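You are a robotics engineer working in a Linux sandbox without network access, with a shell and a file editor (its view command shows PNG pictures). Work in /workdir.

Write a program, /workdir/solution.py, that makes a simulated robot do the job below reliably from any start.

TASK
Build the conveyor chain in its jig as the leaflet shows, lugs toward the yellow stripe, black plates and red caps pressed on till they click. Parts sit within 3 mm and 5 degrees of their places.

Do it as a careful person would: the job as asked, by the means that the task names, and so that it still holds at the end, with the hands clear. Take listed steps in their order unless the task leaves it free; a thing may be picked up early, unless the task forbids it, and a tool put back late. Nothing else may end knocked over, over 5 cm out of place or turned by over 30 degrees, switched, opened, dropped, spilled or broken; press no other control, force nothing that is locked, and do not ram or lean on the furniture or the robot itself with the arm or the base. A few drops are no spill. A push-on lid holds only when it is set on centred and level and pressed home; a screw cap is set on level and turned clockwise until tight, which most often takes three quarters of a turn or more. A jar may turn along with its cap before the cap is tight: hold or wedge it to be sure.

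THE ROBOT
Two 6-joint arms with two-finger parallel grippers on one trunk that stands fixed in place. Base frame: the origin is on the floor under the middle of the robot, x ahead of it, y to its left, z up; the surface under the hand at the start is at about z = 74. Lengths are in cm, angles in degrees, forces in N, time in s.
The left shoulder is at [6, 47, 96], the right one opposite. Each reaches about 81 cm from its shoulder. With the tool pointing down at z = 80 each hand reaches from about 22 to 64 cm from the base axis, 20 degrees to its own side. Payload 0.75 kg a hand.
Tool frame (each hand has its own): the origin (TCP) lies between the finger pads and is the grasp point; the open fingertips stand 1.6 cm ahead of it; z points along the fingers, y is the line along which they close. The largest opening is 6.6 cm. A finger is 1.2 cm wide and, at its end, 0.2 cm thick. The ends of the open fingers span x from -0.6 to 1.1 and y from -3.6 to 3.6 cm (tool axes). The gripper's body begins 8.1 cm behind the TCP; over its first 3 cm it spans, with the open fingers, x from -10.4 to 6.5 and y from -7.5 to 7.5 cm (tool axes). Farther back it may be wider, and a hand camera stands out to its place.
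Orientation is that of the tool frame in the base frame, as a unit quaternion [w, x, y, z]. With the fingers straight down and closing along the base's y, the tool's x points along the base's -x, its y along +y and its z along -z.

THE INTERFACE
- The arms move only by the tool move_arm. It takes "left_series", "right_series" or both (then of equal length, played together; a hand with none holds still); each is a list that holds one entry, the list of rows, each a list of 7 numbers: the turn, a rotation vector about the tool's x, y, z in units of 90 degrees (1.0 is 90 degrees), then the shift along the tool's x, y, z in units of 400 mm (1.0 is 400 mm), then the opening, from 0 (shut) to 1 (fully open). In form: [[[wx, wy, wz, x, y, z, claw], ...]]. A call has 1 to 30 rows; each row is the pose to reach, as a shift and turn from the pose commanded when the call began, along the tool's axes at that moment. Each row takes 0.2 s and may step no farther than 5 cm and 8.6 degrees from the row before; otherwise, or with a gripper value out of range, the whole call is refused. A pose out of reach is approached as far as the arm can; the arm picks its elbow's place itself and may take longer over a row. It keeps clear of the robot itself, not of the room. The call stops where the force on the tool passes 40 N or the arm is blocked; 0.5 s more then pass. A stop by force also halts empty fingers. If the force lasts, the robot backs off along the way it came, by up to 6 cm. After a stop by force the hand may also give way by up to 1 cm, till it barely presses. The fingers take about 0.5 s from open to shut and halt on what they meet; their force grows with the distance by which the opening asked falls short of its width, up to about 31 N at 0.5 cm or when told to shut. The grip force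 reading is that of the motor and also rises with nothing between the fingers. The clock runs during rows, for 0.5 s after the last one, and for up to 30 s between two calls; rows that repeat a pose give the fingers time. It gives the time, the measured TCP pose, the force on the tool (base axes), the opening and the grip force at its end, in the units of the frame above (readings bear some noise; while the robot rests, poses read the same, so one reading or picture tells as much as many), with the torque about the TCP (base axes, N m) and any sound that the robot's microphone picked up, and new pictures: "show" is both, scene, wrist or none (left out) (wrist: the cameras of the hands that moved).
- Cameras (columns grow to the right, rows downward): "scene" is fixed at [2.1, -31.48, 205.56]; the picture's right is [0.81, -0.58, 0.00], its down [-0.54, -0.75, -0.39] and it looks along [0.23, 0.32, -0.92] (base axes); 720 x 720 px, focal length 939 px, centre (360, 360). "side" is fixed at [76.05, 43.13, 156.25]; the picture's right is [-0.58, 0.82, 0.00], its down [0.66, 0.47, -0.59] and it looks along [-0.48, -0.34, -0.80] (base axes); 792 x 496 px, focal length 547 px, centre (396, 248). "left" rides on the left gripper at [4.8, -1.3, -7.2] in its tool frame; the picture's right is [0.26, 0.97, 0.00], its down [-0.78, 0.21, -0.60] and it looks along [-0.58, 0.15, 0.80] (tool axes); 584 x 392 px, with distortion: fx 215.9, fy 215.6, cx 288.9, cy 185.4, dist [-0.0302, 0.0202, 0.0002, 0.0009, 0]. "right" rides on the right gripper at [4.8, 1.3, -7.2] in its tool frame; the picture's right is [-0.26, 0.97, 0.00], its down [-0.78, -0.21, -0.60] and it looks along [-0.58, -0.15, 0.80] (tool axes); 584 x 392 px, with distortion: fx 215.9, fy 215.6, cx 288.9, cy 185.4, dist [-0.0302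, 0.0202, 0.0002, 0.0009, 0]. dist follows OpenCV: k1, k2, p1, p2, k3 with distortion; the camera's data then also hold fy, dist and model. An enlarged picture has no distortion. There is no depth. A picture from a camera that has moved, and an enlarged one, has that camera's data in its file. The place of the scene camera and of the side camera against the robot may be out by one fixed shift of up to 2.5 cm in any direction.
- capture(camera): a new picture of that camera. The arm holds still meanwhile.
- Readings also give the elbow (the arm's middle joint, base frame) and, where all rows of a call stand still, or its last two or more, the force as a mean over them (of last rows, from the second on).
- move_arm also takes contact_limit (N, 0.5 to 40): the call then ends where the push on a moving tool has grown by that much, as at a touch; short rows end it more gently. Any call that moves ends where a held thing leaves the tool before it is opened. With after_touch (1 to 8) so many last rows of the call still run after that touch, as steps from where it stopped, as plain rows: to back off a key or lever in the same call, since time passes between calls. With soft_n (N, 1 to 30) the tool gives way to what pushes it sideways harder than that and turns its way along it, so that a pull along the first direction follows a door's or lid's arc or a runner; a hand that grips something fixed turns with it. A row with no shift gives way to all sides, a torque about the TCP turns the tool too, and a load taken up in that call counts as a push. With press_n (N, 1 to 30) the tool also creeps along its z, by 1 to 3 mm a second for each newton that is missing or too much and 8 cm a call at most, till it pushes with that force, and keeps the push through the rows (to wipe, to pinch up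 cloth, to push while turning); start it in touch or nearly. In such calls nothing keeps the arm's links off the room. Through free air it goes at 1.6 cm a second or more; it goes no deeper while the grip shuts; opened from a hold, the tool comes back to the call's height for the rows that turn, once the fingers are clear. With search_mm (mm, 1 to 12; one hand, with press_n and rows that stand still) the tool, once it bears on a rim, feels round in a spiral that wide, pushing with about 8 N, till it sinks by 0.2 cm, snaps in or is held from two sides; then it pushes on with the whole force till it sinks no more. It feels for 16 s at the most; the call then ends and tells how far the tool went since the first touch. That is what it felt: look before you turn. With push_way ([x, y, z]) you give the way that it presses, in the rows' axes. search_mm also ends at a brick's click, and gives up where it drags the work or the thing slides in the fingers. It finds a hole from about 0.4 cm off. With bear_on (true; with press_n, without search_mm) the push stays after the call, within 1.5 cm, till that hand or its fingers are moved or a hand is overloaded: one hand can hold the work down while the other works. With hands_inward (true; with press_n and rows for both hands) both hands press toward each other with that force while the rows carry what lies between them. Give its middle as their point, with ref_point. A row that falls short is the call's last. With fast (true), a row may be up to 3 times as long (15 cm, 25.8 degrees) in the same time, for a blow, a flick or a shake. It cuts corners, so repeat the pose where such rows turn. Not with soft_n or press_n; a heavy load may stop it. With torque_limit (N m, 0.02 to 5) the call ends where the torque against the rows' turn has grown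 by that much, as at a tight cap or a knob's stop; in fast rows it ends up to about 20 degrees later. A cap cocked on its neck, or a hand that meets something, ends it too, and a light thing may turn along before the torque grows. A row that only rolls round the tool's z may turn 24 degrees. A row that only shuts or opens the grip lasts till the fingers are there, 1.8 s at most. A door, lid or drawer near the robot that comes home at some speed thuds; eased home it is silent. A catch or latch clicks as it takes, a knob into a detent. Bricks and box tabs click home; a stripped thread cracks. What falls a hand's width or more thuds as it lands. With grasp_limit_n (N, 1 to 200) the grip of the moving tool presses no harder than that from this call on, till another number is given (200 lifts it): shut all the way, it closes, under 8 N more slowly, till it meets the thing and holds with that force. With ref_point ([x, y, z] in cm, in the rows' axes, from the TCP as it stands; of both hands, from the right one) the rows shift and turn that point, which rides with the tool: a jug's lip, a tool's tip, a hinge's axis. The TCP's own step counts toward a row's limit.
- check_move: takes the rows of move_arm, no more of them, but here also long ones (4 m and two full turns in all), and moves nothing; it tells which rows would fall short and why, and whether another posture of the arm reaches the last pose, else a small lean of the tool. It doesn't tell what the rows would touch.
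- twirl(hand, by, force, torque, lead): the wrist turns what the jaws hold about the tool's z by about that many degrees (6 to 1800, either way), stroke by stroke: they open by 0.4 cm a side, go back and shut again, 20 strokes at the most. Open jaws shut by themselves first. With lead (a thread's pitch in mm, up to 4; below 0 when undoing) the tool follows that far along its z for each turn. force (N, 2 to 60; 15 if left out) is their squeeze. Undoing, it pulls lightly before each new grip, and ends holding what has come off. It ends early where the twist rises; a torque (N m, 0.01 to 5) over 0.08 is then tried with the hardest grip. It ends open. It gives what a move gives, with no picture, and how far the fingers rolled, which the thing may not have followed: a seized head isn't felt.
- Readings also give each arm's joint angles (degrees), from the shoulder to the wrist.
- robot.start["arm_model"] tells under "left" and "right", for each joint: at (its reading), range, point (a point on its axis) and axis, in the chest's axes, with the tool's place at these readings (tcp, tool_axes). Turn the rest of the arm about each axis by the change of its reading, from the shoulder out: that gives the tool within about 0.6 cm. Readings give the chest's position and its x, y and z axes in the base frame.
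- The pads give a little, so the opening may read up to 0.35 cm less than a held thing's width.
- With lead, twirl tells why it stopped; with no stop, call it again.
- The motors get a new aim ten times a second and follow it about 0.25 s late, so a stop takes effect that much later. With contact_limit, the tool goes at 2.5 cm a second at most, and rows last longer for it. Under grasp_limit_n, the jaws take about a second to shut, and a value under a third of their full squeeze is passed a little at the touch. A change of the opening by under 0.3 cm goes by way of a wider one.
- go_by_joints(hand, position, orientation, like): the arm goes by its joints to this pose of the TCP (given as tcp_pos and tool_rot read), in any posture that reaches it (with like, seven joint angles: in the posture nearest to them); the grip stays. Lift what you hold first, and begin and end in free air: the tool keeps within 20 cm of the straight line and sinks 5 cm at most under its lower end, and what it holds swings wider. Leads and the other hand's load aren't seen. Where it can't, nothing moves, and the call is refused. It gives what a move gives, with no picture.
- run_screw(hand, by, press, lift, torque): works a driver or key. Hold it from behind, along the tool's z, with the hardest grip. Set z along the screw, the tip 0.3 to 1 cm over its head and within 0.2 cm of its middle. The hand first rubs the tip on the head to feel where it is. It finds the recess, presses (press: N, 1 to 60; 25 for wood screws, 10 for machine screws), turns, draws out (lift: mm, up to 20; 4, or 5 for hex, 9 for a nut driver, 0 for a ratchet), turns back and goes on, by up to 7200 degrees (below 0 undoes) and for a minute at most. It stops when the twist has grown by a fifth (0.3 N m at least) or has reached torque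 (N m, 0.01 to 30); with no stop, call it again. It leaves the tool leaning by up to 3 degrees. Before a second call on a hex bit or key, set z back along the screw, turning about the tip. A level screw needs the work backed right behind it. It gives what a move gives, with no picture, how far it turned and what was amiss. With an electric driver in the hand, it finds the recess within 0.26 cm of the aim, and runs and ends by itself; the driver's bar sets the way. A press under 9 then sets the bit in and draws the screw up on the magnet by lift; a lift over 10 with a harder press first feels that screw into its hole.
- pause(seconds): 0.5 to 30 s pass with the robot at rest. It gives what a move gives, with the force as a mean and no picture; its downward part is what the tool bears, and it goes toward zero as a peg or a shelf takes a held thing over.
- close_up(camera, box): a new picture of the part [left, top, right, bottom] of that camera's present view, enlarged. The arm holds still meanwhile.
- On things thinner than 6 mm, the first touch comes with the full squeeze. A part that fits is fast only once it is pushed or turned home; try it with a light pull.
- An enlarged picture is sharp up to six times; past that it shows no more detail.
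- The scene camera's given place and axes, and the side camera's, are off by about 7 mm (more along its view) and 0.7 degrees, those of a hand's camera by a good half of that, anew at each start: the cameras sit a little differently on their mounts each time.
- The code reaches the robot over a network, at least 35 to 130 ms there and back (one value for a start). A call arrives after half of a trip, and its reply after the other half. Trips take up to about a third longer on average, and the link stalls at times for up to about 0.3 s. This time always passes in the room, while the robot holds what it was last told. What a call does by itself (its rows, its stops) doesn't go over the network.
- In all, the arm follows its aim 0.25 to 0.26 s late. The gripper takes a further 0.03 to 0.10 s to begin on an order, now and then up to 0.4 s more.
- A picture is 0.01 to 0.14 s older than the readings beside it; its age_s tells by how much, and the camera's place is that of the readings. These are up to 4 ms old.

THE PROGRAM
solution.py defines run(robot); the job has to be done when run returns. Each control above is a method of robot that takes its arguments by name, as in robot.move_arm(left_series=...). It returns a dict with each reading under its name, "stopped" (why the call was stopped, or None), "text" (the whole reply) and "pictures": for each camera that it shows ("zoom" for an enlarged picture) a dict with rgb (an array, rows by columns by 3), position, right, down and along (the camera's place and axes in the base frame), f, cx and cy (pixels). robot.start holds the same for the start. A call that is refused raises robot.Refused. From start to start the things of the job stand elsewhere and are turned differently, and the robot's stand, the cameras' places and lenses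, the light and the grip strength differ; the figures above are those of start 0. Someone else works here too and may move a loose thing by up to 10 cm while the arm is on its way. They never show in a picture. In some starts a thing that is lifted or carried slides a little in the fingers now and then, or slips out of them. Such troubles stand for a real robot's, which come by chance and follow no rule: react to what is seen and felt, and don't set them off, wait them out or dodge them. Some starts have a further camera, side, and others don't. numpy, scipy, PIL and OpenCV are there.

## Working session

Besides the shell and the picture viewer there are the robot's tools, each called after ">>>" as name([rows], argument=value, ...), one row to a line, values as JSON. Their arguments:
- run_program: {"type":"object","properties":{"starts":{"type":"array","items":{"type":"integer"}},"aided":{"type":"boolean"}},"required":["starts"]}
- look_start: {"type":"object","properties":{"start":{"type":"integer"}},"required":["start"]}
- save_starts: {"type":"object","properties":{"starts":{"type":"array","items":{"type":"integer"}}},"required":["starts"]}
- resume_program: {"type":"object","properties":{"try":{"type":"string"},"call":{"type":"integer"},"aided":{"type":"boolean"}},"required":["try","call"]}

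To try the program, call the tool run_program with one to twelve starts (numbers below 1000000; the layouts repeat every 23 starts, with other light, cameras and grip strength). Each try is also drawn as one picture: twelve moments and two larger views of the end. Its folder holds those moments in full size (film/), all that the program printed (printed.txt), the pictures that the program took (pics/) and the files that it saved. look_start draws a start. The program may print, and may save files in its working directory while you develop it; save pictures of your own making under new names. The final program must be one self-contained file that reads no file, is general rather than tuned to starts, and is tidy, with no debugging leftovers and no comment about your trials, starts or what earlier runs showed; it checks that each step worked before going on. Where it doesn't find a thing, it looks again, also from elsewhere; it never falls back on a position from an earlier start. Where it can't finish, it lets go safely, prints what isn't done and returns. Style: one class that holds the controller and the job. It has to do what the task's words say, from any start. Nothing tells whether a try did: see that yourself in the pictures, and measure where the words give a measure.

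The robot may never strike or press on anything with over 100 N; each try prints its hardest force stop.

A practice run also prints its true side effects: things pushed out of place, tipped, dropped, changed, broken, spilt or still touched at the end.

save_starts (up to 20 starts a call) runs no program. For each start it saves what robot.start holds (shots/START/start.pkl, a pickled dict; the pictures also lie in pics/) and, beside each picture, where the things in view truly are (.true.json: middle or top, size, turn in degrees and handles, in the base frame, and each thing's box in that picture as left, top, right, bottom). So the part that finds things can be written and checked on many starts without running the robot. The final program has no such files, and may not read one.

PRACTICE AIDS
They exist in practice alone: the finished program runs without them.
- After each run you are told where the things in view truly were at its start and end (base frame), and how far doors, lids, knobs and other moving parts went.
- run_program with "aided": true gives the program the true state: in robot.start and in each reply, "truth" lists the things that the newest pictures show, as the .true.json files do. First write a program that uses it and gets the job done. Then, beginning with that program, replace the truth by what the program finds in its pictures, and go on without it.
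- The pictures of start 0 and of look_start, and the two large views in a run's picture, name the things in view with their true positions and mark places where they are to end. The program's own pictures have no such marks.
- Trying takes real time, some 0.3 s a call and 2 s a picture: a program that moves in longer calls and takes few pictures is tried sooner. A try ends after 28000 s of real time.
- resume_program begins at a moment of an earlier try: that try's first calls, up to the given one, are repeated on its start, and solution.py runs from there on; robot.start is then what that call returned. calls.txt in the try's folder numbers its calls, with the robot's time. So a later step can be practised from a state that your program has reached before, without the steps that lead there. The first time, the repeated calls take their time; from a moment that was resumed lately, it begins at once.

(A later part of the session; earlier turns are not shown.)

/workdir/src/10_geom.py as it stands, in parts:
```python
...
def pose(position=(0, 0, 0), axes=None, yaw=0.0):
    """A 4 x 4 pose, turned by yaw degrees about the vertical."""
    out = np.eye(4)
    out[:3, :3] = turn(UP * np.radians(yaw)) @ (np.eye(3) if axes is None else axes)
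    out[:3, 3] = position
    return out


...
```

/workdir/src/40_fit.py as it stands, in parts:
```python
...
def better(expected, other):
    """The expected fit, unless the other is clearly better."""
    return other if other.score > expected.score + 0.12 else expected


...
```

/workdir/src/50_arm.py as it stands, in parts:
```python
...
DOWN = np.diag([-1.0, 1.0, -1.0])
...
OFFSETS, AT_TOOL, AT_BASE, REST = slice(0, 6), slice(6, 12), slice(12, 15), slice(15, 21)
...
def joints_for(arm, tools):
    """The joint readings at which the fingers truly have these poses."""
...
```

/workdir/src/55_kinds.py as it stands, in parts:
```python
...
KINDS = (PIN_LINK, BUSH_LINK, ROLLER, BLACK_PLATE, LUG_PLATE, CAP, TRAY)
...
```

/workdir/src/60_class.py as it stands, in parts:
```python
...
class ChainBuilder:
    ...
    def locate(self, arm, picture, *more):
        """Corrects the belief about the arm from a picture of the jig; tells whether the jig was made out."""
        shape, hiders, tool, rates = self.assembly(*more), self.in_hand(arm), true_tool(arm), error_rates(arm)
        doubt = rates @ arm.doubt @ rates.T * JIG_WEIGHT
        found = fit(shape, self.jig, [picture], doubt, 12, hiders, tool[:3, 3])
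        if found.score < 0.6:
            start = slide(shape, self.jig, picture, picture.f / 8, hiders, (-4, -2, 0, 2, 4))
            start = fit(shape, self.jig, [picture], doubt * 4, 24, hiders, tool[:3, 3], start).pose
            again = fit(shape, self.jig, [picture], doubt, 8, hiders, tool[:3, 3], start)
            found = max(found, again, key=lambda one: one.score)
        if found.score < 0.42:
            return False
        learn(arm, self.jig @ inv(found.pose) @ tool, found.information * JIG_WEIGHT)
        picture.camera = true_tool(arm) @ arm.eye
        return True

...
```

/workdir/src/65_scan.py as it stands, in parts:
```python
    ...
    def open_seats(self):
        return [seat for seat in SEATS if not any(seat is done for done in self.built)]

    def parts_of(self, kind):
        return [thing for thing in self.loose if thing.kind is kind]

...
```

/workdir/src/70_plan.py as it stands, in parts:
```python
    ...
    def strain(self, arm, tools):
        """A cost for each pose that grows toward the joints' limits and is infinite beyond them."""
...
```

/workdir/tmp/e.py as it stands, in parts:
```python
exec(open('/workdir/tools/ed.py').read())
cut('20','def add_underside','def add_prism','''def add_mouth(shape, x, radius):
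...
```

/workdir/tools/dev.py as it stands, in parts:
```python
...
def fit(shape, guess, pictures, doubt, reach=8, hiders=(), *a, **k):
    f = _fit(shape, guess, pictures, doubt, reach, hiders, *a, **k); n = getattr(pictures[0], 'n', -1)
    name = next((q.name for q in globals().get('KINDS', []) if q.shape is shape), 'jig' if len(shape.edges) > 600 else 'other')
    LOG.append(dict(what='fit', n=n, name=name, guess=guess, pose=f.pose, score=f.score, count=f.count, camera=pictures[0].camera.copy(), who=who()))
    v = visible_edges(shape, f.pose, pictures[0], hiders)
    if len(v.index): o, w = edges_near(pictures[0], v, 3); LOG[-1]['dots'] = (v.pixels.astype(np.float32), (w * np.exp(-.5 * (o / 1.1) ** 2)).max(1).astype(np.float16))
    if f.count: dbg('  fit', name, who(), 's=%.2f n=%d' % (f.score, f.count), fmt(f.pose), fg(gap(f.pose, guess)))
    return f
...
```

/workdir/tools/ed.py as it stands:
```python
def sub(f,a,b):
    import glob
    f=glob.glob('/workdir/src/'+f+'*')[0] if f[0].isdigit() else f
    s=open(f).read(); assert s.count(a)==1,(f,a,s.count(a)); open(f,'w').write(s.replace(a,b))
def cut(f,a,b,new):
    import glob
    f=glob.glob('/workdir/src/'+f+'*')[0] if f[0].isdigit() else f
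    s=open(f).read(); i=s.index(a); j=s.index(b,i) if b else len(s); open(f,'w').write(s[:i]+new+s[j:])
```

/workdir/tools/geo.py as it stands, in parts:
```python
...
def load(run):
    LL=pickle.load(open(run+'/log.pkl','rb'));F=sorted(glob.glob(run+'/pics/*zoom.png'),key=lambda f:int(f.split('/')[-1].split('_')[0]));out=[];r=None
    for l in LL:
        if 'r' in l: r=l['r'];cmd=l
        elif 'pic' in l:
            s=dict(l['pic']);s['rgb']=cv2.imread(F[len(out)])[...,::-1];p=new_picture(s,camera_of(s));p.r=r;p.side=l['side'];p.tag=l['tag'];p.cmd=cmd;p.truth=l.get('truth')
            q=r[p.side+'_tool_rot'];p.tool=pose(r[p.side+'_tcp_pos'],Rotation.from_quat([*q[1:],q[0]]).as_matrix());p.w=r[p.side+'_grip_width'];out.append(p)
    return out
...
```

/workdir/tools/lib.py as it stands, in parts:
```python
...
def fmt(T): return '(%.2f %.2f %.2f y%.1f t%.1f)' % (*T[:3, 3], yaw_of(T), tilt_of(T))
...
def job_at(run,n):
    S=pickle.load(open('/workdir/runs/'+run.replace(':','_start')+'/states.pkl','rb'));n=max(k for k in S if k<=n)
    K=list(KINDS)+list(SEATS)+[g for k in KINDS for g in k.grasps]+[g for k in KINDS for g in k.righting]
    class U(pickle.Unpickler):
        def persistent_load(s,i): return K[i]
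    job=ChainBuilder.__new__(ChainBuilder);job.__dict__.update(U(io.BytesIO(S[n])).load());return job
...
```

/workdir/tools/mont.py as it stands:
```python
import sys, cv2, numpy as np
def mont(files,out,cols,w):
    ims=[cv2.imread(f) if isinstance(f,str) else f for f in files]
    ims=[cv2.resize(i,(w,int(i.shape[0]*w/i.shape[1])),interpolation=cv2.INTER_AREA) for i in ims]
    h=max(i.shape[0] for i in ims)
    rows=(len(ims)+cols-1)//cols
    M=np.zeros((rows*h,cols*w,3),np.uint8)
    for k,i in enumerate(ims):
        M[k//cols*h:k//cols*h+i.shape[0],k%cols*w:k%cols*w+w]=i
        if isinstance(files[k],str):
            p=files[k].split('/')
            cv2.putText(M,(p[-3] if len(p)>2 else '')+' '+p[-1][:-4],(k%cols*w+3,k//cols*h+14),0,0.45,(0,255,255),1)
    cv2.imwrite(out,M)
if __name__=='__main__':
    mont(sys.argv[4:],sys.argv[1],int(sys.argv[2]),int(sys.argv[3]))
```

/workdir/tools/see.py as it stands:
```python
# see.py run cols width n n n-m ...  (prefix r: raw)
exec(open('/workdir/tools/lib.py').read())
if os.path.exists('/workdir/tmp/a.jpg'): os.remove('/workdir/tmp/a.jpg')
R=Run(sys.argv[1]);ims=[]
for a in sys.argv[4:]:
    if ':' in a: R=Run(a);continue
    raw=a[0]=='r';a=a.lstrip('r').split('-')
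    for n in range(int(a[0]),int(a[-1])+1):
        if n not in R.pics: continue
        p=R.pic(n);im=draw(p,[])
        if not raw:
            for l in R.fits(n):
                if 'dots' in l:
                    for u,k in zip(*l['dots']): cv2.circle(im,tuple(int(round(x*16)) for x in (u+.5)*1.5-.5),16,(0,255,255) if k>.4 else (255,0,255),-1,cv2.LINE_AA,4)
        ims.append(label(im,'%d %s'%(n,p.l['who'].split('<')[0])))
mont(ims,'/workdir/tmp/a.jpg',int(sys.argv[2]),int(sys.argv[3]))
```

View /workdir/tmp/a.jpg

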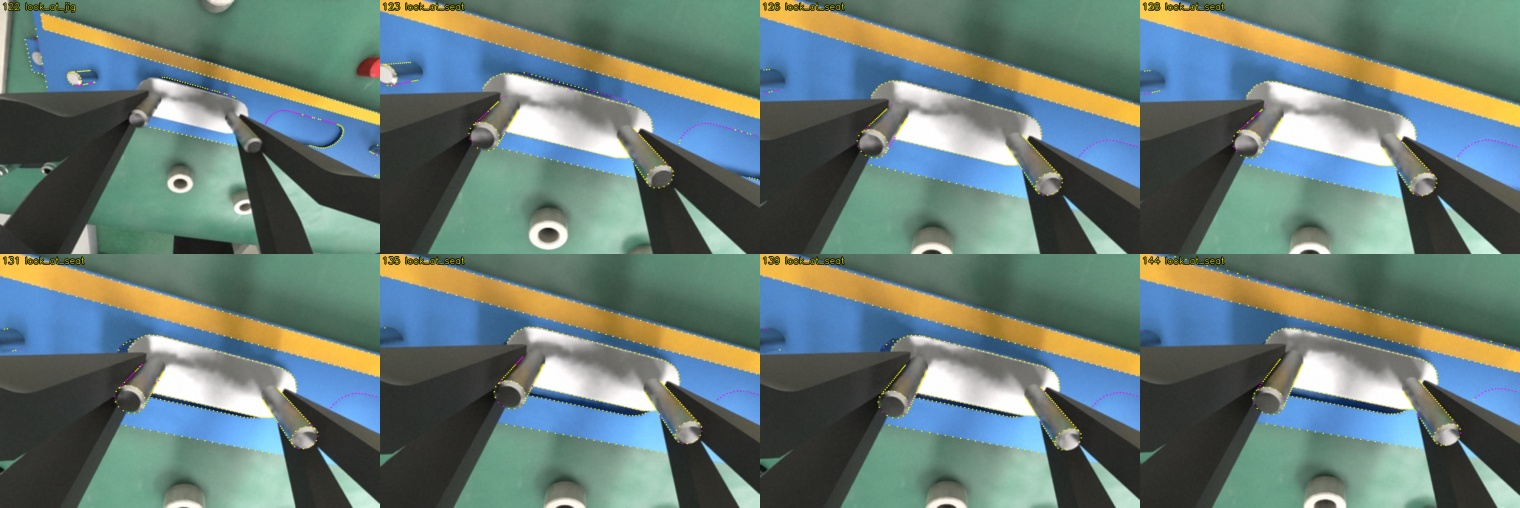

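```bash
cd /workdir && W=170 ./lg 026:39 386 393 'miss'; W=150 ./lg 026:36 108 112 miss | head -12; W=170 ./lg 026:39 534 592 | grep -E 'PLAN|land<pick|TROUB'; python3 tools/see.py 026:39 4 380 389-392 537-540 026:36 112 026:38 612-614 026:48 440-470 | head -3
```

```text
[386] r set_opening<pick<advance 1 (36.21 -17.35 76.08 y-39.8 t24.2) lag [ 0.1 0.4 0.3 0.4 -0. -0.3] F [-0.7, -0.9, 5.0] w 2.71
[387] r move<pick<advance 3 (36.24 -17.17 78.86 y-39.8 t23.8) lag [-0.1 -1.2 -0.1 0.2 0.2 -0.1] F [-0.6, 0.3, -3.2] w 2.71
[388] fit roller watch_held<look_at_held<pick s=0.64 n=85 (36.69 -17.55 76.83 y-39.8 t0.7) <0.2 0.4 0.0 | 0.01 -0.01 0.01>
[389] r swing<travel<insert 16 (42.25 6.60 83.75 y50.9 t24.7) lag [ 0. -0.1 1.1 0.5 -0.7 -0.4] F [0.1, 0.5, 1.2] w 2.71
[390] fit jig locate<look_at_jig<insert s=0.68 n=998 (42.30 9.69 75.92 y-88.8 t0.2) <-0.1 0.1 0.1 | -0.03 0.02 -0.08>
[391] fit roller watch_held<watch_seat<insert s=0.75 n=86 (42.56 7.07 81.65 y50.8 t0.2) <-0.1 0.2 -0.0 | -0.01 -0.01 -0.02>
[391] fit jig locate<watch_seat<insert s=0.32 n=916 (42.35 9.67 76.04 y-89.0 t0.1) <0.1 -0.0 -0.1 | 0.01 0.00 0.04>
[391] fit jig locate<watch_seat<insert s=0.58 n=910 (42.38 9.66 76.08 y-89.0 t0.2) <-0.0 0.2 -0.1 | 0.05 -0.00 0.08>
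[391] fit jig locate<watch_seat<insert s=0.31 n=917 (42.35 9.67 76.04 y-89.0 t0.1) <0.1 -0.0 -0.1 | 0.01 0.00 0.04>
[392] fit jig locate<look_at_jig<watch_seat s=0.37 n=974 (42.34 9.67 76.04 y-88.9 t0.1) <0.1 -0.1 -0.0 | 0.01 0.00 0.04>
[392] fit jig locate<look_at_jig<watch_seat s=0.63 n=968 (42.38 9.67 76.10 y-89.0 t0.0) <-0.0 -0.0 -0.1 | 0.04 0.00 0.10>
[392] fit jig locate<look_at_jig<watch_seat s=0.36 n=974 (42.34 9.67 76.04 y-88.9 t0.1) <0.1 -0.1 -0.0 | 0.01 0.00 0.04>
[392] TROUBLE the jig was not made out
[393] r free<recover<step 3 (41.85 6.04 83.68 y51.0 t22.6) lag [ 0. -1.8 -0.1 0.3 0. -0.2] F [0.4, -0.6, -3.4] w 2.71
[108] l land<settle<pick 7 (59.88 21.84 79.98 y97.9 t8.1) lag [ 0.2 0.3 0.4 -0.3 -0.3 0.2] F [1.9, -0.8, 2.0] w 6.59
[109] l land<pick<advance 10 (59.75 21.91 76.15 y97.8 t7.9) lag [ 0.2 0. 0.4 -0.2 -0.4 0. ] F [-7.9, 3.4, 0.8] w 6.59
[110] l set_opening<pick<advance 1 (59.76 21.95 76.13 y97.9 t7.9) lag [ 0.1 -0.1 0.7 -0.2 -0.6 0. ] F [-7.3, 3.4, 1.4] w 5.77
[111] l move<pick<advance 3 (59.62 22.02 78.28 y98.2 t7.6) lag [-0.1 -1.9 0. 0.1 -0.2 -0.1] F [1.6, -0.6, -3.5] w 5.93
[112] fit pin link watch_held<look_at_held<pick s=0.22 n=203 (59.56 21.80 76.02 y8.4 t0.8) <-0.1 0.5 0.3 | -0.04 0.08 -0.13>
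[112] fit pin link watch_held<look_at_held<pick s=0.34 n=199 (59.88 21.57 74.68 y7.5 t0.8) <2.4 1.6 0.0 | -0.15 0.17 -1.32>
[112] fit pin link watch_held<look_at_held<pick s=0.34 n=202 (59.88 21.58 74.65 y8.0 t1.0) <0.3 0.4 0.5 | -0.01 0.01 -0.03>
[112] fit pin link watch_held<look_at_held<pick s=0.32 n=193 (59.87 21.60 74.60 y8.0 t1.1) <-7.0 1.8 0.6 | -0.28 0.01 -1.38>
[112] fit pin link watch_held<look_at_held<pick s=0.33 n=202 (59.86 21.59 74.63 y7.9 t0.6) <-0.6 -0.6 -0.1 | -0.01 -0.01 0.03>
[112] fit pin link watch_held<look_at_held<pick s=0.40 n=180 (60.30 21.37 75.57 y8.5 t17.6) <-6.2 4.1 1.6 | -0.08 0.11 -0.47>
[112] fit pin link watch_held<look_at_held<pick s=0.42 n=178 (60.31 21.36 75.58 y8.7 t17.8) <-0.3 0.2 0.1 | 0.00 -0.00 0.01>
[112] fit pin link watch_held<look_at_held<pick s=0.17 n=206 (59.93 21.64 75.25 y-0.5 t13.8) <-4.0 8.2 0.6 | -0.54 -0.03 -0.68>
[534] PLAN black plate [2, 3] left cost 20.0 (47.92 33.78 74.47 y24.3 t9.4) tool (46.52 32.90 75.87 y20.1 t25.5) w 2.39 1.6 True (42.33 9.67 78.00 y-88.9 t0.0)
[542] l land<pick<advance 9 (47.03 32.75 76.98 y17.3 t28.1) lag [ 0.9 1.8 0.6 0.2 -0.9 -0.9] F [-6.6, -1.1, 24.4] w 4.12
[542] TROUBLE the fingers did not get down around the black plate
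[544] PLAN black plate [2, 3] left cost 13.0 (48.08 34.11 74.36 y24.1 t11.5) tool (47.86 33.70 75.76 y-159.2 t20.1) w 2.39 1.6 True (42.33 9.67 78.00 y-88.9 t0.0)
[555] l land<pick<advance 9 (48.25 33.42 76.66 y-159.4 t19.7) lag [ 0.8 1.3 0.6 0.5 -0.9 -0.1] F [-4.3, 0.1, 20.0] w 4.09
[555] TROUBLE the fingers did not get down around the black plate
[557] PLAN black plate [2, 3] left cost 14.9 (48.28 34.08 74.39 y23.5 t9.3) tool (49.04 34.16 75.81 y20.8 t19.1) w 2.39 1.6 True (42.33 9.67 78.00 y-88.9 t0.0)
[568] l land<pick<advance 9 (49.17 33.96 76.64 y21.0 t20.6) lag [ 0.7 1.1 0.9 0.7 -1.2 -0.7] F [-4.1, -1.0, 20.2] w 4.12
[568] TROUBLE the fingers did not get down around the black plate
[570] PLAN black plate [2, 3] left cost 15.3 (48.16 34.16 74.33 y24.7 t11.0) tool (47.76 33.68 75.71 y19.8 t27.2) w 2.39 1.6 True (42.33 9.67 78.00 y-88.9 t0.0)
[580] l land<pick<advance 9 (48.00 33.39 76.61 y18.4 t27.5) lag [ 0.8 1.5 0.5 0.3 -0.7 -1.3] F [-5.7, 0.8, 21.0] w 4.09
[580] TROUBLE the fingers did not get down around the black plate
[582] PLAN black plate [2, 3] left cost 16.5 (48.15 34.17 74.32 y24.8 t10.6) tool (47.88 33.71 75.96 y-158.2 t19.7) w 2.39 1.6 True (42.33 9.67 78.00 y-88.9 t0.0)
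[592] l land<pick<advance 9 (47.83 33.53 75.98 y-156.0 t19.4) lag [ 0.5 0.6 0.6 0.9 -0.3 -0.3] F [-1.2, -1.0, 11.0] w 3.93
```

View /workdir/tmp/a.jpg

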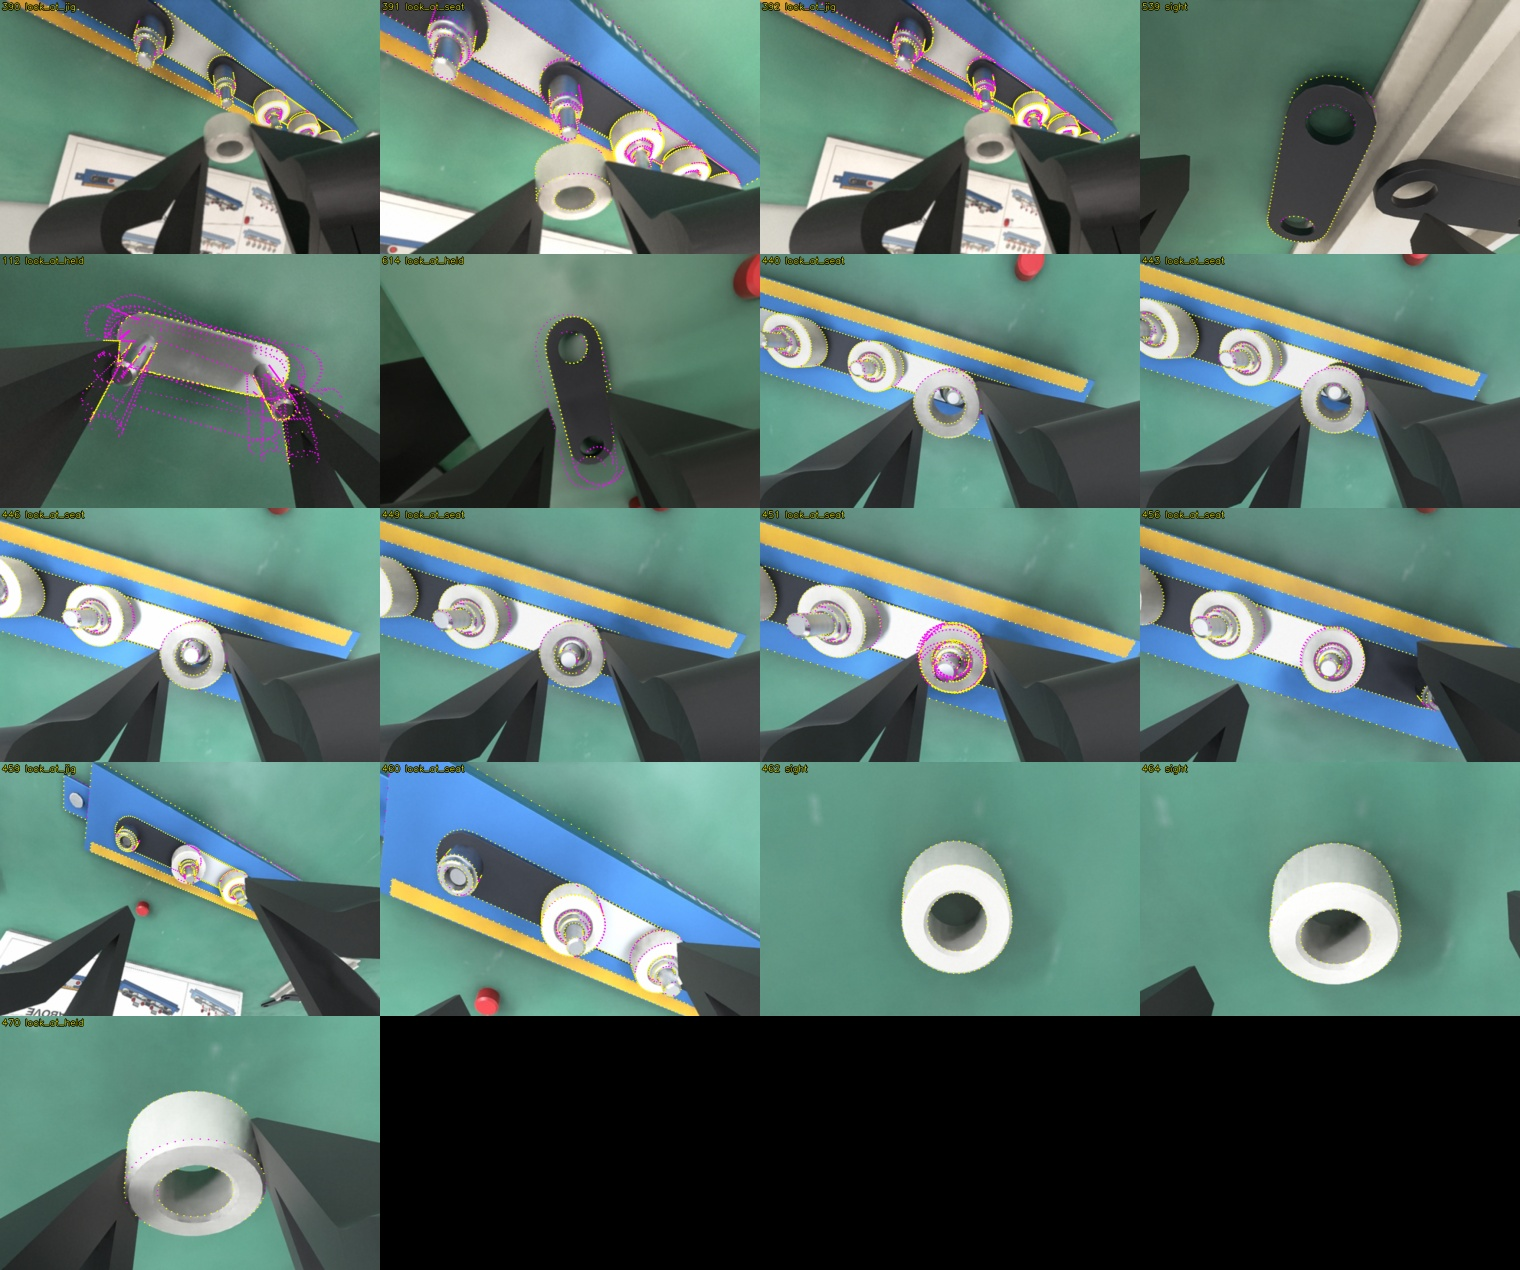

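```bash
cd /workdir && ls shots | tr '\n' ' '; python3 - <<'E'
exec(open('tools/lib.py').read())
P=[]
for d in glob.glob('shots/*'):
    if int(d.split('/')[1])>=20: continue
    seen=set()
    for f in glob.glob(d+'/**/*.true.json',recursive=True):
        T=json.load(open(f)); T=T if isinstance(T,list) else T.get('things',T)
        for t in T:
            if 'middle' in t: seen.add((t['name'],*t['middle']))
    P+=[(min(np.hypot(x-6,y-47),np.hypot(x-6,y+47)),n[:9],x,y,int(d.split('/')[1])) for n,x,y,z in seen]
P.sort(reverse=True);print(len(P),[('%.1f'%p[0],*p[1:]) for p in P[:10]])
S=pickle.load(open('shots/0/start.pkl','rb'));print(S['arm_model']['left']['range'])
job=job_at('026:37',90)
for a in job.arms: print(np.degrees(a.errors[:6]),a.lengths);a.errors[:]=0
for kind in KINDS[:6]:
    out=[]
    for yaw in range(0,180,30):
        for x in np.arange(66,45,-.5):
            tools=pose((x,0,74),yaw=yaw)@kind.turns[:,None]@np.array([g.tool for g in kind.grasps])
            if job.strain(job.arms[0],tools).min()<np.inf: break
        out.append('%.1f'%np.hypot(x-6,47))
    print(kind.name,out)
E
```

```text
0 1 10 11 12 13 14 15 16 17 18 19 2 3 4 5 6 7 8 9 0 []
[[-175.0, 175.0], [-104.0, 70.0], [0.0, 0.0], [2.0, 178.0], [-175.0, 175.0], [-105.0, 126.0], [-175.0, 175.0]]
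[ 3.97 -0.07  0.07 -0.12  0.3   0.17] (0, np.float64(30.58531346904916), np.float64(29.995347972644026), 0, np.float64(19.972345881242894), 0)
[ 4.92 -0.13 -0.28 -2.19 -2.02  5.03] (0, np.float64(30.588600817951775), np.float64(29.994671193397004), 0, np.float64(19.972468550482184), 0)
pin link ['72.7', '72.0', '72.7', '72.3', '73.1', '74.3']
bush link ['74.3', '72.7', '73.1', '73.1', '73.9', '75.0']
roller ['71.6', '72.3', '71.6', '72.3', '71.6', '72.3']
black plate ['68.6', '61.4', '61.4', '67.5', '73.5', '73.1']
lug plate ['69.0', '73.1', '74.3', '68.6', '72.3', '72.0']
cap ['71.6', '72.3', '71.6', '72.3', '71.6', '72.3']
```

```bash
cd /workdir && f=$(find shots/0 -name '*.true.json' | head -1); echo $f; head -c 400 $f; echo; grep -h PLAN runs/0{18,20,24,25,26}_*/log.txt -H | python3 -c "
import sys,re,numpy as np
P=[]
for l in sys.stdin:
    m=re.match(r'runs/(\d+)_start(\d+).*PLAN (\w+).* cost (\S+) \((\S+) (\S+) \S+ y(\S+)',l)
    x,y=float(m[5]),float(m[6]);P.append((round(min(np.hypot(x-6,y-47),np.hypot(x-6,y+47)),1),m[3],x,y,m[1]+':'+m[2],float(m[4])))
P.sort(reverse=True)
for k in 'pin bush roller black lug cap'.split(): print(*['%.1f %s %.0f,%.0f %s c%.0f;'%p for p in P if p[1]==k][:5])
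"
```

```text
shots/0/pics/000_side.true.json
{"time_s": 0.0, "things": [{"name": "pin link", "centre": [53.6, 12.6, 76.1], "size": [7.5, 2.4, 4.1], "yaw": -33.0, "tilt": 0, "foot_top_z": [74.0, 78.1], "box": [308, 346, 354, 377]}, {"name": "lug plate", "centre": [35.9, -24.3, 76.4], "size": [7.5, 3.4, 2.0], "yaw": -100.0, "tilt": 0, "foot_top_z": [75.4, 77.4], "box": [230, 178, 259, 202]}, {"name": "pin link", "centre": [25.2, 14.3, 76.1], "
75.0 pin 65,1 024:26 c28; 69.7 pin 62,6 020:15 c14; 69.4 pin 62,6 026:38 c14; 66.3 pin 54,1 024:30 c11; 66.1 pin 54,1 018:7 c13;
55.1 bush 54,20 020:11 c2; 52.0 bush 47,15 020:11 c4; 48.3 bush 39,12 024:29 c6; 48.2 bush 39,12 024:29 c6; 46.4 bush 36,11 024:31 c7;
69.9 roller 58,1 020:24 c10; 69.8 roller 59,1 018:6 c12; 69.8 roller 58,1 026:47 c10; 69.7 roller 59,1 024:29 c13; 68.3 roller 64,-10 026:36 c4;
60.5 black 66,37 020:24 c14; 60.3 black 66,37 026:47 c10; 60.1 black 66,40 026:48 c2; 57.6 black 64,46 026:33 c3; 57.5 black 50,10 024:31 c2;
60.9 lug 58,-16 018:6 c8; 60.6 lug 63,-26 026:34 c43; 60.4 lug 63,-27 020:11 c9; 60.4 lug 49,-4 025:32 c2; 60.1 lug 57,-16 018:6 c8;
70.3 cap 63,-6 020:15 c3; 70.3 cap 63,-6 026:38 c3; 70.0 cap 59,-2 020:14 c12; 69.7 cap 59,-2 026:37 c12; 65.7 cap 53,1 024:28 c3;
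```

```bash
cd /workdir && python3 - <<'E'
import glob,json,numpy as np
P=[]
for d in glob.glob('shots/*'):
    seen=set()
    for f in glob.glob(d+'/pics/*.true.json'):
        for t in json.load(open(f))['things']: seen.add((t['name'],*t['centre']))
    P+=[(round(float(min(np.hypot(x-6,y-47),np.hypot(x-6,y+47))),1),n[:5],x,y,int(d.split('/')[1])) for n,x,y,z in seen]
P.sort(reverse=True);print(len(P),*P[:14]);print(*P[-6:]); print(*sorted(P,key=lambda p:p[2])[:8]);print(*sorted(P,key=lambda p:p[3])[:3],*sorted(P,key=lambda p:-p[3])[:3],*sorted(P,key=lambda p:-p[2])[:3])
E
```

```text
320 (70.8, 'red p', 60.3, -1.5, 14) (70.8, 'lug p', 72.3, -22.3, 3) (70.0, 'white', 58.4, 0.6, 1) (69.8, 'white', 58.1, -0.5, 17) (69.6, 'white', 59.3, 2.3, 6) (69.4, 'pin l', 60.6, 4.1, 15) (68.6, 'white', 66.2, -14.2, 12) (68.3, 'white', 64.0, -10.9, 13) (68.0, 'white', 63.2, -10.3, 17) (67.5, 'red p', 60.7, -7.4, 15) (67.3, 'pin l', 59.8, 6.6, 14) (66.7, 'white', 60.3, -8.3, 6) (66.5, 'pin l', 55.1, 2.2, 7) (66.3, 'white', 58.2, -6.1, 13)
(20.5, 'bush ', 26.2, 43.6, 5) (20.3, 'bush ', 24.2, 37.9, 0) (20.1, 'bush ', 24.8, 39.9, 18) (19.8, 'bush ', 25.8, 46.1, 12) (19.7, 'bush ', 24.1, 39.3, 11) (17.1, 'bush ', 20.5, 38.0, 9)
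(17.1, 'bush ', 20.5, 38.0, 9) (27.7, 'pin l', 21.0, 23.7, 9) (31.5, 'red p', 21.9, -19.8, 9) (44.0, 'red p', 23.0, -6.4, 5) (27.5, 'white', 23.8, 26.1, 2) (27.1, 'bush ', 23.8, 26.6, 8) (28.9, 'pin l', 24.0, 24.4, 5) (23.0, 'red p', 24.1, -32.8, 7)
(38.4, 'red p', 43.7, -39.7, 3) (41.3, 'red p', 46.4, -38.5, 11) (36.1, 'white', 41.0, -38.0, 17) (43.0, 'pin l', 48.5, 53.6, 8) (35.0, 'bush ', 40.5, 52.7, 6) (31.2, 'bush ', 36.8, 52.1, 10) (70.8, 'lug p', 72.3, -22.3, 3) (61.1, 'pin l', 67.1, 45.0, 6) (68.6, 'white', 66.2, -14.2, 12)
```

```bash
cd /workdir && python3 - <<'E'
exec(open('/workdir/tools/ed.py').read())
sub('60','''            start = fit(shape, self.jig, [picture], doubt * 4, 24, hiders, tool[:3, 3], start).pose
            again = fit(shape, self.jig, [picture], doubt, 8, hiders, tool[:3, 3], start)
            found = max(found, again, key=lambda one: one.score)
''','''            start = fit(shape, self.jig, [picture], doubt * 10, 24, hiders, tool[:3, 3], start).pose
            again, freer = (fit(shape, self.jig, [picture], doubt * k, 8, hiders, tool[:3, 3], start) for k in (1, 10))
            found = better(max(found, again, key=lambda one: one.score), freer)
''')
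E
./mk
```

```text
(no output)
```

>>> run_program(starts=[49,50,51,52,53,54,92], aided=true)

```text
start 49: the program ran to its end; ended at 859 s after 621 calls; force stops 0; side effects: none; picture: runs/027_start49/film.png
truly, at the start (base frame, cm): pin link middle [56.7, 9.9, 76.1], turned -137.0 degrees; lug plate middle [72.3, -22.3, 75.0], turned -66.0 degrees; pin link middle [31.2, -21.0, 76.1], turned 85.0 degrees; lug plate middle [55.6, -26.5, 76.4], turned -86.0 degrees; bush link middle [36.3, 45.7, 75.2], turned -103.0 degrees; bush link middle [38.6, 32.8, 75.2], turned -81.0 degrees; bush link middle [30.6, 30.6, 75.2], turned -56.0 degrees; white chain roller middle [35.1, 10.5, 74.8], turned 49.0 degrees; white chain roller middle [39.8, -0.5, 74.8], turned 117.0 degrees; white chain roller middle [32.0, -1.3, 74.8], turned -8.0 degrees; white chain roller middle [57.6, 20.2, 74.8], turned 44.0 degrees; white chain roller middle [39.8, -19.3, 74.8], turned 74.0 degrees; white chain roller middle [29.2, 8.8, 74.8], turned 174.0 degrees; red pin cap middle [37.8, -30.7, 74.6], turned -89.0 degrees; red pin cap middle [31.8, -5.7, 74.6], turned 72.0 degrees; red pin cap middle [43.8, -39.7, 74.6], turned 108.0 degrees
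truly, at the end (base frame, cm): pin link middle [47.2, 9.8, 77.7], turned -90.0 degrees; lug plate middle [72.3, -22.3, 75.0], turned -66.0 degrees; pin link middle [47.2, -0.4, 77.7], turned -90.0 degrees; lug plate middle [47.7, 9.8, 79.4], turned -90.0 degrees; bush link middle [47.2, 14.8, 77.2], turned 90.0 degrees; bush link middle [47.2, 4.7, 77.2], turned 90.0 degrees; bush link middle [47.2, -5.5, 77.2], turned 90.0 degrees; white chain roller middle [47.2, 17.4, 77.2], turned 80.0 degrees; white chain roller middle [47.2, -3.0, 77.2], turned 106.0 degrees; white chain roller middle [47.2, 2.1, 77.2], turned -17.0 degrees; white chain roller middle [47.2, 7.2, 77.2], turned 15.0 degrees; white chain roller middle [47.2, -8.0, 77.2], turned -25.0 degrees; white chain roller middle [47.2, 12.3, 77.2], turned -154.0 degrees; red pin cap middle [37.8, -30.7, 74.6], turned -89.0 degrees; red pin cap middle [31.8, -5.7, 74.6], turned 72.0 degrees; red pin cap middle [43.8, -39.7, 74.6], turned 108.0 degrees
Not done. Still to be fitted: 1 x lug plate, 4 x cap
built 15 calls 621 sim 859 real 1449 cpu 112

start 50: the program ran to its end; ended at 1083 s after 771 calls; force stops 0; side effects: none; picture: runs/027_start50/film.png
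truly, at the start (base frame, cm): pin link middle [39.0, 10.6, 76.1], turned -120.0 degrees; lug plate middle [35.0, -16.3, 75.2], turned -56.0 degrees; pin link middle [56.1, -11.1, 76.1], turned -176.0 degrees; lug plate middle [46.3, -22.0, 76.4], turned -84.0 degrees; bush link middle [39.3, 42.4, 75.2], turned -91.0 degrees; bush link middle [38.5, 25.0, 75.2], turned -82.0 degrees; bush link middle [33.3, 34.8, 75.2], turned -94.0 degrees; white chain roller middle [40.8, -3.2, 74.8], turned 152.0 degrees; white chain roller middle [45.3, -34.3, 74.8], turned 155.0 degrees; white chain roller middle [31.4, -1.7, 74.8], turned -20.0 degrees; white chain roller middle [36.0, -35.6, 74.8], turned -163.0 degrees; white chain roller middle [33.2, 19.7, 74.8], turned 39.0 degrees; white chain roller middle [61.6, -30.9, 74.8], turned 36.0 degrees; red pin cap middle [40.4, -35.7, 74.6], turned -17.0 degrees; red pin cap middle [26.4, -27.3, 74.6], turned 45.0 degrees; red pin cap middle [39.6, 2.4, 74.6], turned -39.0 degrees
truly, at the end (base frame, cm): pin link middle [47.2, 9.7, 77.7], turned -90.0 degrees; lug plate middle [47.7, 9.7, 79.4], turned -90.0 degrees; pin link middle [47.2, -0.4, 77.7], turned 90.0 degrees; lug plate middle [47.7, -0.4, 79.4], turned -90.0 degrees; bush link middle [47.2, 14.8, 77.2], turned 90.0 degrees; bush link middle [47.2, -5.5, 77.2], turned 90.0 degrees; bush link middle [47.2, 4.6, 77.2], turned 90.0 degrees; white chain roller middle [47.2, 7.2, 77.2], turned 167.0 degrees; white chain roller middle [47.2, 2.1, 77.2], turned 105.0 degrees; white chain roller middle [47.2, 12.3, 77.2], turned -8.0 degrees; white chain roller middle [47.2, -3.0, 77.2], turned 88.0 degrees; white chain roller middle [47.2, 17.3, 77.2], turned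 -110.0 degrees; white chain roller middle [47.2, -8.1, 77.2], turned 66.0 degrees; red pin cap middle [47.2, -3.0, 79.5], turned 160.0 degrees; red pin cap middle [47.2, 2.1, 79.5], turned -103.0 degrees; red pin cap middle [47.2, 12.3, 79.5], turned 33.0 degrees
built 20 calls 771 sim 1083 real 1986 cpu 157

start 51: the program ran to its end; ended at 1038 s after 764 calls; force stops 0; side effects: none; picture: runs/027_start51/film.png
truly, at the start (base frame, cm): pin link middle [29.4, 25.0, 76.1], turned -94.0 degrees; lug plate middle [45.1, -24.7, 76.4], turned -77.0 degrees; pin link middle [24.0, 24.4, 76.1], turned -93.0 degrees; lug plate middle [30.8, -21.8, 75.0], turned -87.0 degrees; bush link middle [35.1, 51.7, 75.2], turned -74.0 degrees; bush link middle [30.6, 39.3, 75.2], turned -89.0 degrees; bush link middle [26.2, 43.6, 75.2], turned -87.0 degrees; white chain roller middle [30.7, -0.9, 74.8], turned -123.0 degrees; white chain roller middle [50.6, 6.0, 74.8], turned -72.0 degrees; white chain roller middle [34.6, 6.8, 74.8], turned 167.0 degrees; white chain roller middle [56.1, 16.2, 74.8], turned 31.0 degrees; white chain roller middle [51.4, -8.9, 74.8], turned -129.0 degrees; white chain roller middle [42.1, -13.4, 74.8], turned 77.0 degrees; red pin cap middle [53.0, -1.6, 74.6], turned 36.0 degrees; red pin cap middle [29.6, 6.8, 74.6], turned 50.0 degrees; red pin cap middle [23.0, -6.4, 74.6], turned 149.0 degrees
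truly, at the end (base frame, cm): pin link middle [42.2, 14.7, 77.7], turned 90.0 degrees; lug plate middle [42.7, 4.6, 79.4], turned -90.0 degrees; pin link middle [42.2, 4.6, 77.7], turned 90.0 degrees; lug plate middle [42.7, 14.7, 79.4], turned -90.0 degrees; bush link middle [42.2, 19.8, 77.2], turned -90.0 degrees; bush link middle [42.2, 9.7, 77.2], turned 90.0 degrees; bush link middle [42.2, -0.5, 77.2], turned 90.0 degrees; white chain roller middle [42.2, 12.2, 77.2], turned -110.0 degrees; white chain roller middle [42.2, 7.1, 77.2], turned -58.0 degrees; white chain roller middle [42.2, 22.3, 77.2], turned 60.0 degrees; white chain roller middle [42.2, 17.3, 77.2], turned -76.0 degrees; white chain roller middle [42.2, -3.1, 77.2], turned -116.0 degrees; white chain roller middle [42.2, 2.0, 77.2], turned 149.0 degrees; red pin cap middle [42.2, 2.0, 79.5], turned 7.0 degrees; red pin cap middle [42.2, 17.3, 79.5], turned 163.0 degrees; red pin cap middle [42.2, 7.1, 79.5], turned -78.0 degrees
built 20 calls 764 sim 1038 real 1823 cpu 112

start 52: the program ran to its end; ended at 1311 s after 856 calls; force stops 0; side effects: none; picture: runs/027_start52/film.png
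truly, at the start (base frame, cm): pin link middle [67.1, 45.0, 76.1], turned -152.0 degrees; lug plate middle [46.9, -20.3, 76.4], turned -75.0 degrees; pin link middle [30.5, 25.0, 76.1], turned -41.0 degrees; lug plate middle [60.0, -15.6, 75.3], turned -152.0 degrees; bush link middle [40.5, 52.7, 75.2], turned -126.0 degrees; bush link middle [39.6, 28.0, 75.2], turned -110.0 degrees; bush link middle [31.2, 39.6, 75.2], turned -107.0 degrees; white chain roller middle [33.8, -9.8, 74.8], turned -158.0 degrees; white chain roller middle [53.5, -29.5, 74.8], turned 52.0 degrees; white chain roller middle [60.3, -8.3, 74.8], turned 118.0 degrees; white chain roller middle [40.8, -6.8, 74.8], turned 76.0 degrees; white chain roller middle [59.3, 2.3, 74.8], turned 160.0 degrees; white chain roller middle [34.3, 12.3, 74.8], turned -66.0 degrees; red pin cap middle [28.1, -13.1, 74.6], turned -108.0 degrees; red pin cap middle [30.5, -25.7, 74.6], turned 60.0 degrees; red pin cap middle [53.4, -9.4, 74.6], turned -30.0 degrees
truly, at the end (base frame, cm): pin link middle [47.2, 4.6, 77.7], turned -90.0 degrees; lug plate middle [47.7, 14.7, 79.4], turned -90.0 degrees; pin link middle [47.2, 14.7, 77.7], turned 90.0 degrees; lug plate middle [47.7, 4.6, 79.4], turned -90.0 degrees; bush link middle [47.2, 19.8, 77.2], turned -90.0 degrees; bush link middle [47.2, -0.5, 77.2], turned 90.0 degrees; bush link middle [47.2, 9.6, 77.2], turned 90.0 degrees; white chain roller middle [47.2, 17.3, 77.2], turned 169.0 degrees; white chain roller middle [47.2, 2.0, 77.2], turned 139.0 degrees; white chain roller middle [47.1, 7.1, 77.2], turned 125.0 degrees; white chain roller middle [47.2, 12.2, 77.2], turned 42.0 degrees; white chain roller middle [47.2, -3.1, 77.2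], turned -152.0 degrees; white chain roller middle [47.2, 22.3, 77.2], turned -60.0 degrees; red pin cap middle [47.2, 12.2, 79.5], turned -1.0 degrees; red pin cap middle [47.2, 2.0, 79.5], turned -92.0 degrees; red pin cap middle [47.2, 7.1, 79.5], turned 16.0 degrees
built 20 calls 856 sim 1311 real 2266 cpu 194

start 53: the program ran to its end; ended at 2153 s after 1500 calls; force stops 5, the hardest at 46 N; side effects: none; picture: runs/027_start53/film.png
truly, at the start (base frame, cm): pin link middle [30.3, 14.5, 76.1], turned 58.0 degrees; lug plate middle [41.7, -23.2, 76.4], turned -86.0 degrees; pin link middle [55.1, 2.2, 76.1], turned 111.0 degrees; lug plate middle [48.4, -13.1, 75.0], turned -21.0 degrees; bush link middle [31.7, 50.4, 75.2], turned -116.0 degrees; bush link middle [33.4, 40.7, 75.2], turned -102.0 degrees; bush link middle [24.5, 28.0, 75.2], turned -73.0 degrees; white chain roller middle [26.3, -8.9, 74.8], turned -173.0 degrees; white chain roller middle [34.0, 0.3, 74.8], turned 39.0 degrees; white chain roller middle [55.1, 10.1, 74.8], turned -110.0 degrees; white chain roller middle [51.2, 25.8, 74.8], turned -23.0 degrees; white chain roller middle [36.0, -5.1, 74.8], turned -76.0 degrees; white chain roller middle [28.5, -3.2, 74.8], turned 64.0 degrees; red pin cap middle [24.1, -32.8, 74.6], turned -17.0 degrees; red pin cap middle [49.1, 6.7, 74.6], turned 84.0 degrees; red pin cap middle [49.5, 0.4, 74.6], turned 36.0 degrees
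truly, at the end (base frame, cm): pin link middle [42.2, 14.7, 77.7], turned -90.0 degrees; lug plate middle [41.7, -23.2, 76.4], turned -86.0 degrees; pin link middle [42.2, 4.6, 77.7], turned 90.0 degrees; lug plate middle [48.4, -13.1, 75.0], turned -21.0 degrees; bush link middle [42.2, -0.5, 77.2], turned 90.0 degrees; bush link middle [42.2, 19.8, 77.2], turned -90.0 degrees; bush link middle [42.2, 9.7, 77.2], turned 90.0 degrees; white chain roller middle [42.2, -3.0, 77.2], turned 77.0 degrees; white chain roller middle [42.2, 17.3, 77.2], turned 130.0 degrees; white chain roller middle [42.2, 7.1, 77.2], turned -80.0 degrees; white chain roller middle [42.2, 22.4, 77.2], turned 168.0 degrees; white chain roller middle [42.2, 2.0, 77.2], turned -48.0 degrees; white chain roller middle [42.2, 12.2, 77.2], turned 74.0 degrees; red pin cap middle [24.1, -32.8, 74.6], turned -17.0 degrees; red pin cap middle [49.1, 6.7, 74.6], turned 84.0 degrees; red pin cap middle [49.5, 0.4, 74.6], turned 36.0 degrees
DEV LIMIT
built 13 calls 1501 sim 2153 real 3557 cpu 820

start 54: the program ran to its end; ended at 1111 s after 760 calls; force stops 0; side effects: none; picture: runs/027_start54/film.png
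truly, at the start (base frame, cm): pin link middle [48.5, 53.6, 76.1], turned 47.0 degrees; lug plate middle [34.6, -20.5, 75.4], turned 66.0 degrees; pin link middle [52.4, 4.2, 76.1], turned 137.0 degrees; lug plate middle [44.8, -17.3, 76.4], turned -74.0 degrees; bush link middle [31.1, 49.4, 75.2], turned -97.0 degrees; bush link middle [23.8, 26.6, 75.2], turned -104.0 degrees; bush link middle [32.9, 36.7, 75.2], turned -91.0 degrees; white chain roller middle [33.2, 16.6, 74.8], turned -144.0 degrees; white chain roller middle [32.1, 9.3, 74.8], turned -55.0 degrees; white chain roller middle [33.9, 0.3, 74.8], turned -122.0 degrees; white chain roller middle [28.0, -11.8, 74.8], turned -66.0 degrees; white chain roller middle [61.4, -16.6, 74.8], turned -97.0 degrees; white chain roller middle [51.0, -7.9, 74.8], turned 83.0 degrees; red pin cap middle [53.8, -29.9, 74.6], turned 9.0 degrees; red pin cap middle [54.0, -18.3, 74.6], turned 141.0 degrees; red pin cap middle [26.6, 18.4, 74.6], turned -161.0 degrees
truly, at the end (base frame, cm): pin link middle [42.2, 14.7, 77.7], turned -90.0 degrees; lug plate middle [42.7, 4.6, 79.4], turned -90.0 degrees; pin link middle [42.2, 4.6, 77.7], turned 90.0 degrees; lug plate middle [42.7, 14.7, 79.4], turned -90.0 degrees; bush link middle [42.2, 19.8, 77.2], turned -90.0 degrees; bush link middle [42.2, -0.5, 77.2], turned 90.0 degrees; bush link middle [42.2, 9.6, 77.2], turned 90.0 degrees; white chain roller middle [42.2, 22.3, 77.2], turned -133.0 degrees; white chain roller middle [42.1, 17.3, 77.2], turned -45.0 degrees; white chain roller middle [42.2, 12.2, 77.2], turned -111.0 degrees; white chain roller middle [42.1, 7.1, 77.2], turned 5.0 degrees; white chain roller middle [42.2, -3.0, 77.2], turned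 -145.0 degrees; white chain roller middle [42.2, 2.0, 77.2], turned 94.0 degrees; red pin cap middle [42.2, 2.0, 79.5], turned 85.0 degrees; red pin cap middle [42.2, 12.2, 79.5], turned 134.0 degrees; red pin cap middle [42.2, 17.3, 79.5], turned 92.0 degrees
built 20 calls 760 sim 1111 real 1889 cpu 174

start 92: the program ran to its end; ended at 1025 s after 786 calls; force stops 0; side effects: none; picture: runs/027_start92/film.png
truly, at the start (base frame, cm): pin link middle [53.6, 12.6, 76.1], turned -33.0 degrees; lug plate middle [35.9, -24.3, 76.4], turned -100.0 degrees; pin link middle [25.2, 14.3, 76.1], turned 56.0 degrees; lug plate middle [43.3, -25.7, 76.4], turned -103.0 degrees; bush link middle [31.3, 41.1, 75.2], turned -93.0 degrees; bush link middle [30.5, 30.4, 75.2], turned -94.0 degrees; bush link middle [24.2, 38.0, 75.2], turned -80.0 degrees; white chain roller middle [34.1, -13.8, 74.8], turned -100.0 degrees; white chain roller middle [49.0, 19.2, 74.8], turned -102.0 degrees; white chain roller middle [30.9, -8.3, 74.8], turned 50.0 degrees; white chain roller middle [35.5, 17.4, 74.8], turned 45.0 degrees; white chain roller middle [52.6, -28.6, 74.8], turned -93.0 degrees; white chain roller middle [26.2, -2.1, 74.8], turned 130.0 degrees; red pin cap middle [30.3, 5.8, 74.6], turned -44.0 degrees; red pin cap middle [53.8, -23.6, 74.6], turned -129.0 degrees; red pin cap middle [24.8, -36.3, 74.6], turned -121.0 degrees
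truly, at the end (base frame, cm): pin link middle [42.2, -0.4, 77.7], turned 90.0 degrees; lug plate middle [42.7, -0.4, 79.4], turned -90.0 degrees; pin link middle [42.2, 9.7, 77.7], turned -90.0 degrees; lug plate middle [42.7, 9.7, 79.4], turned -90.0 degrees; bush link middle [42.2, 14.8, 77.2], turned 90.0 degrees; bush link middle [42.2, 4.6, 77.2], turned 89.0 degrees; bush link middle [42.2, -5.5, 77.2], turned 90.0 degrees; white chain roller middle [42.2, -3.0, 77.2], turned 170.0 degrees; white chain roller middle [42.2, 17.4, 77.2], turned -115.0 degrees; white chain roller middle [42.1, 2.1, 77.2], turned 119.0 degrees; white chain roller middle [42.2, 12.3, 77.2], turned -145.0 degrees; white chain roller middle [42.2, -8.0, 77.2], turned -60.0 degrees; white chain roller middle [42.2, 7.2, 77.2], turned -121.0 degrees; red pin cap middle [42.2, 12.3, 79.5], turned 65.0 degrees; red pin cap middle [42.2, 2.1, 79.5], turned -161.0 degrees; red pin cap middle [42.2, -3.0, 79.5], turned 128.0 degrees
built 20 calls 786 sim 1025 real 1789 cpu 96
```

```bash
cd /workdir && cat > sq <<'E'
#!/bin/sh
/workdir/sm "$@" | sed -E 's/\| [A-Z][0-9] [lr][0-9]+(\([0-9]\))? ok ?//g; s/\| [A-Z][0-9] [lr][0-9]+>(\([0-9]\))? [lr][0-9]+ ok ?//g' | cut -c1-${W:-1500}
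E
chmod +x sq; ./sq 027; python3 - <<'E'
exec(open('tools/lib.py').read())
job=job_at('027:49',9999); seat=job.open_seats()[0];a=job.arms[1]
for p in job.parts_of(seat.kind):
    g=p.kind.grasps;tools=p.pose@np.array([x.tool for x in g]);J=joints_for(a,tools)
    print(fmt(p.pose),a.errors[AT_BASE],np.degrees(a.errors[:6]))
    for x,j,t in zip(g,J,tools):
        if j[2]>1: print(x.width,j,fmt(t@pose(axes=DOWN)))
E
```

```text
start49: [2363242] | K4 l533(15) ok 
start50: [2363242] | R4 r406 seat0.53 
start51: [2363242] 
start52: [2363242] | R4 r429 seat0.46 seat0.55 | R5 l465>(11) r484 ok 
start53: [2263342] | P3 r134>(11) l154 ok | B0 l183 !196:B was not made out in fingers! ok ok l210 ok | B4 l282 !295:held thing left tool! {305 found (30.45 47.16 74.14 y75.1 t0.9)} l305 ok | K0 l552 !561:force on tool passed its limit at ! l563 seat0.44 {607 shows} | K4 l642 !761:force on tool passed its limit at ! !875:force on tool passed its limit at ! !979:force on tool passed its limit at ! !1079:force on tool passed its limit at !
start54: [2363242] | K4 l522(12) ok 
start92: [2363242] 
(73.95 -21.09 74.00 y-64.8 t0.0) [ 3.15 -0.26  0.06] [-0.13 -0.23  0.02  3.42  1.64  0.25]
2.76 [ 21.35  75.84  42.6    8.47  12.42 -14.46] (74.73 -20.72 75.84 y25.2 t48.0)
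2.76 [21.51 79.66 30.39  1.3  28.59 -7.26] (74.90 -20.64 75.95 y25.2 t40.0)
2.76 [ 21.6   88.68   9.19  -0.76  48.85 174.89] (75.08 -20.56 76.02 y-154.8 t32.0)
2.76 [ 21.44  78.72  33.04   1.96  27.04 172.05] (74.90 -20.64 75.95 y-154.8 t40.0)
2.76 [ 21.29  75.51  44.17  10.38  11.38 163.58] (74.73 -20.72 75.84 y-154.8 t48.0)
```

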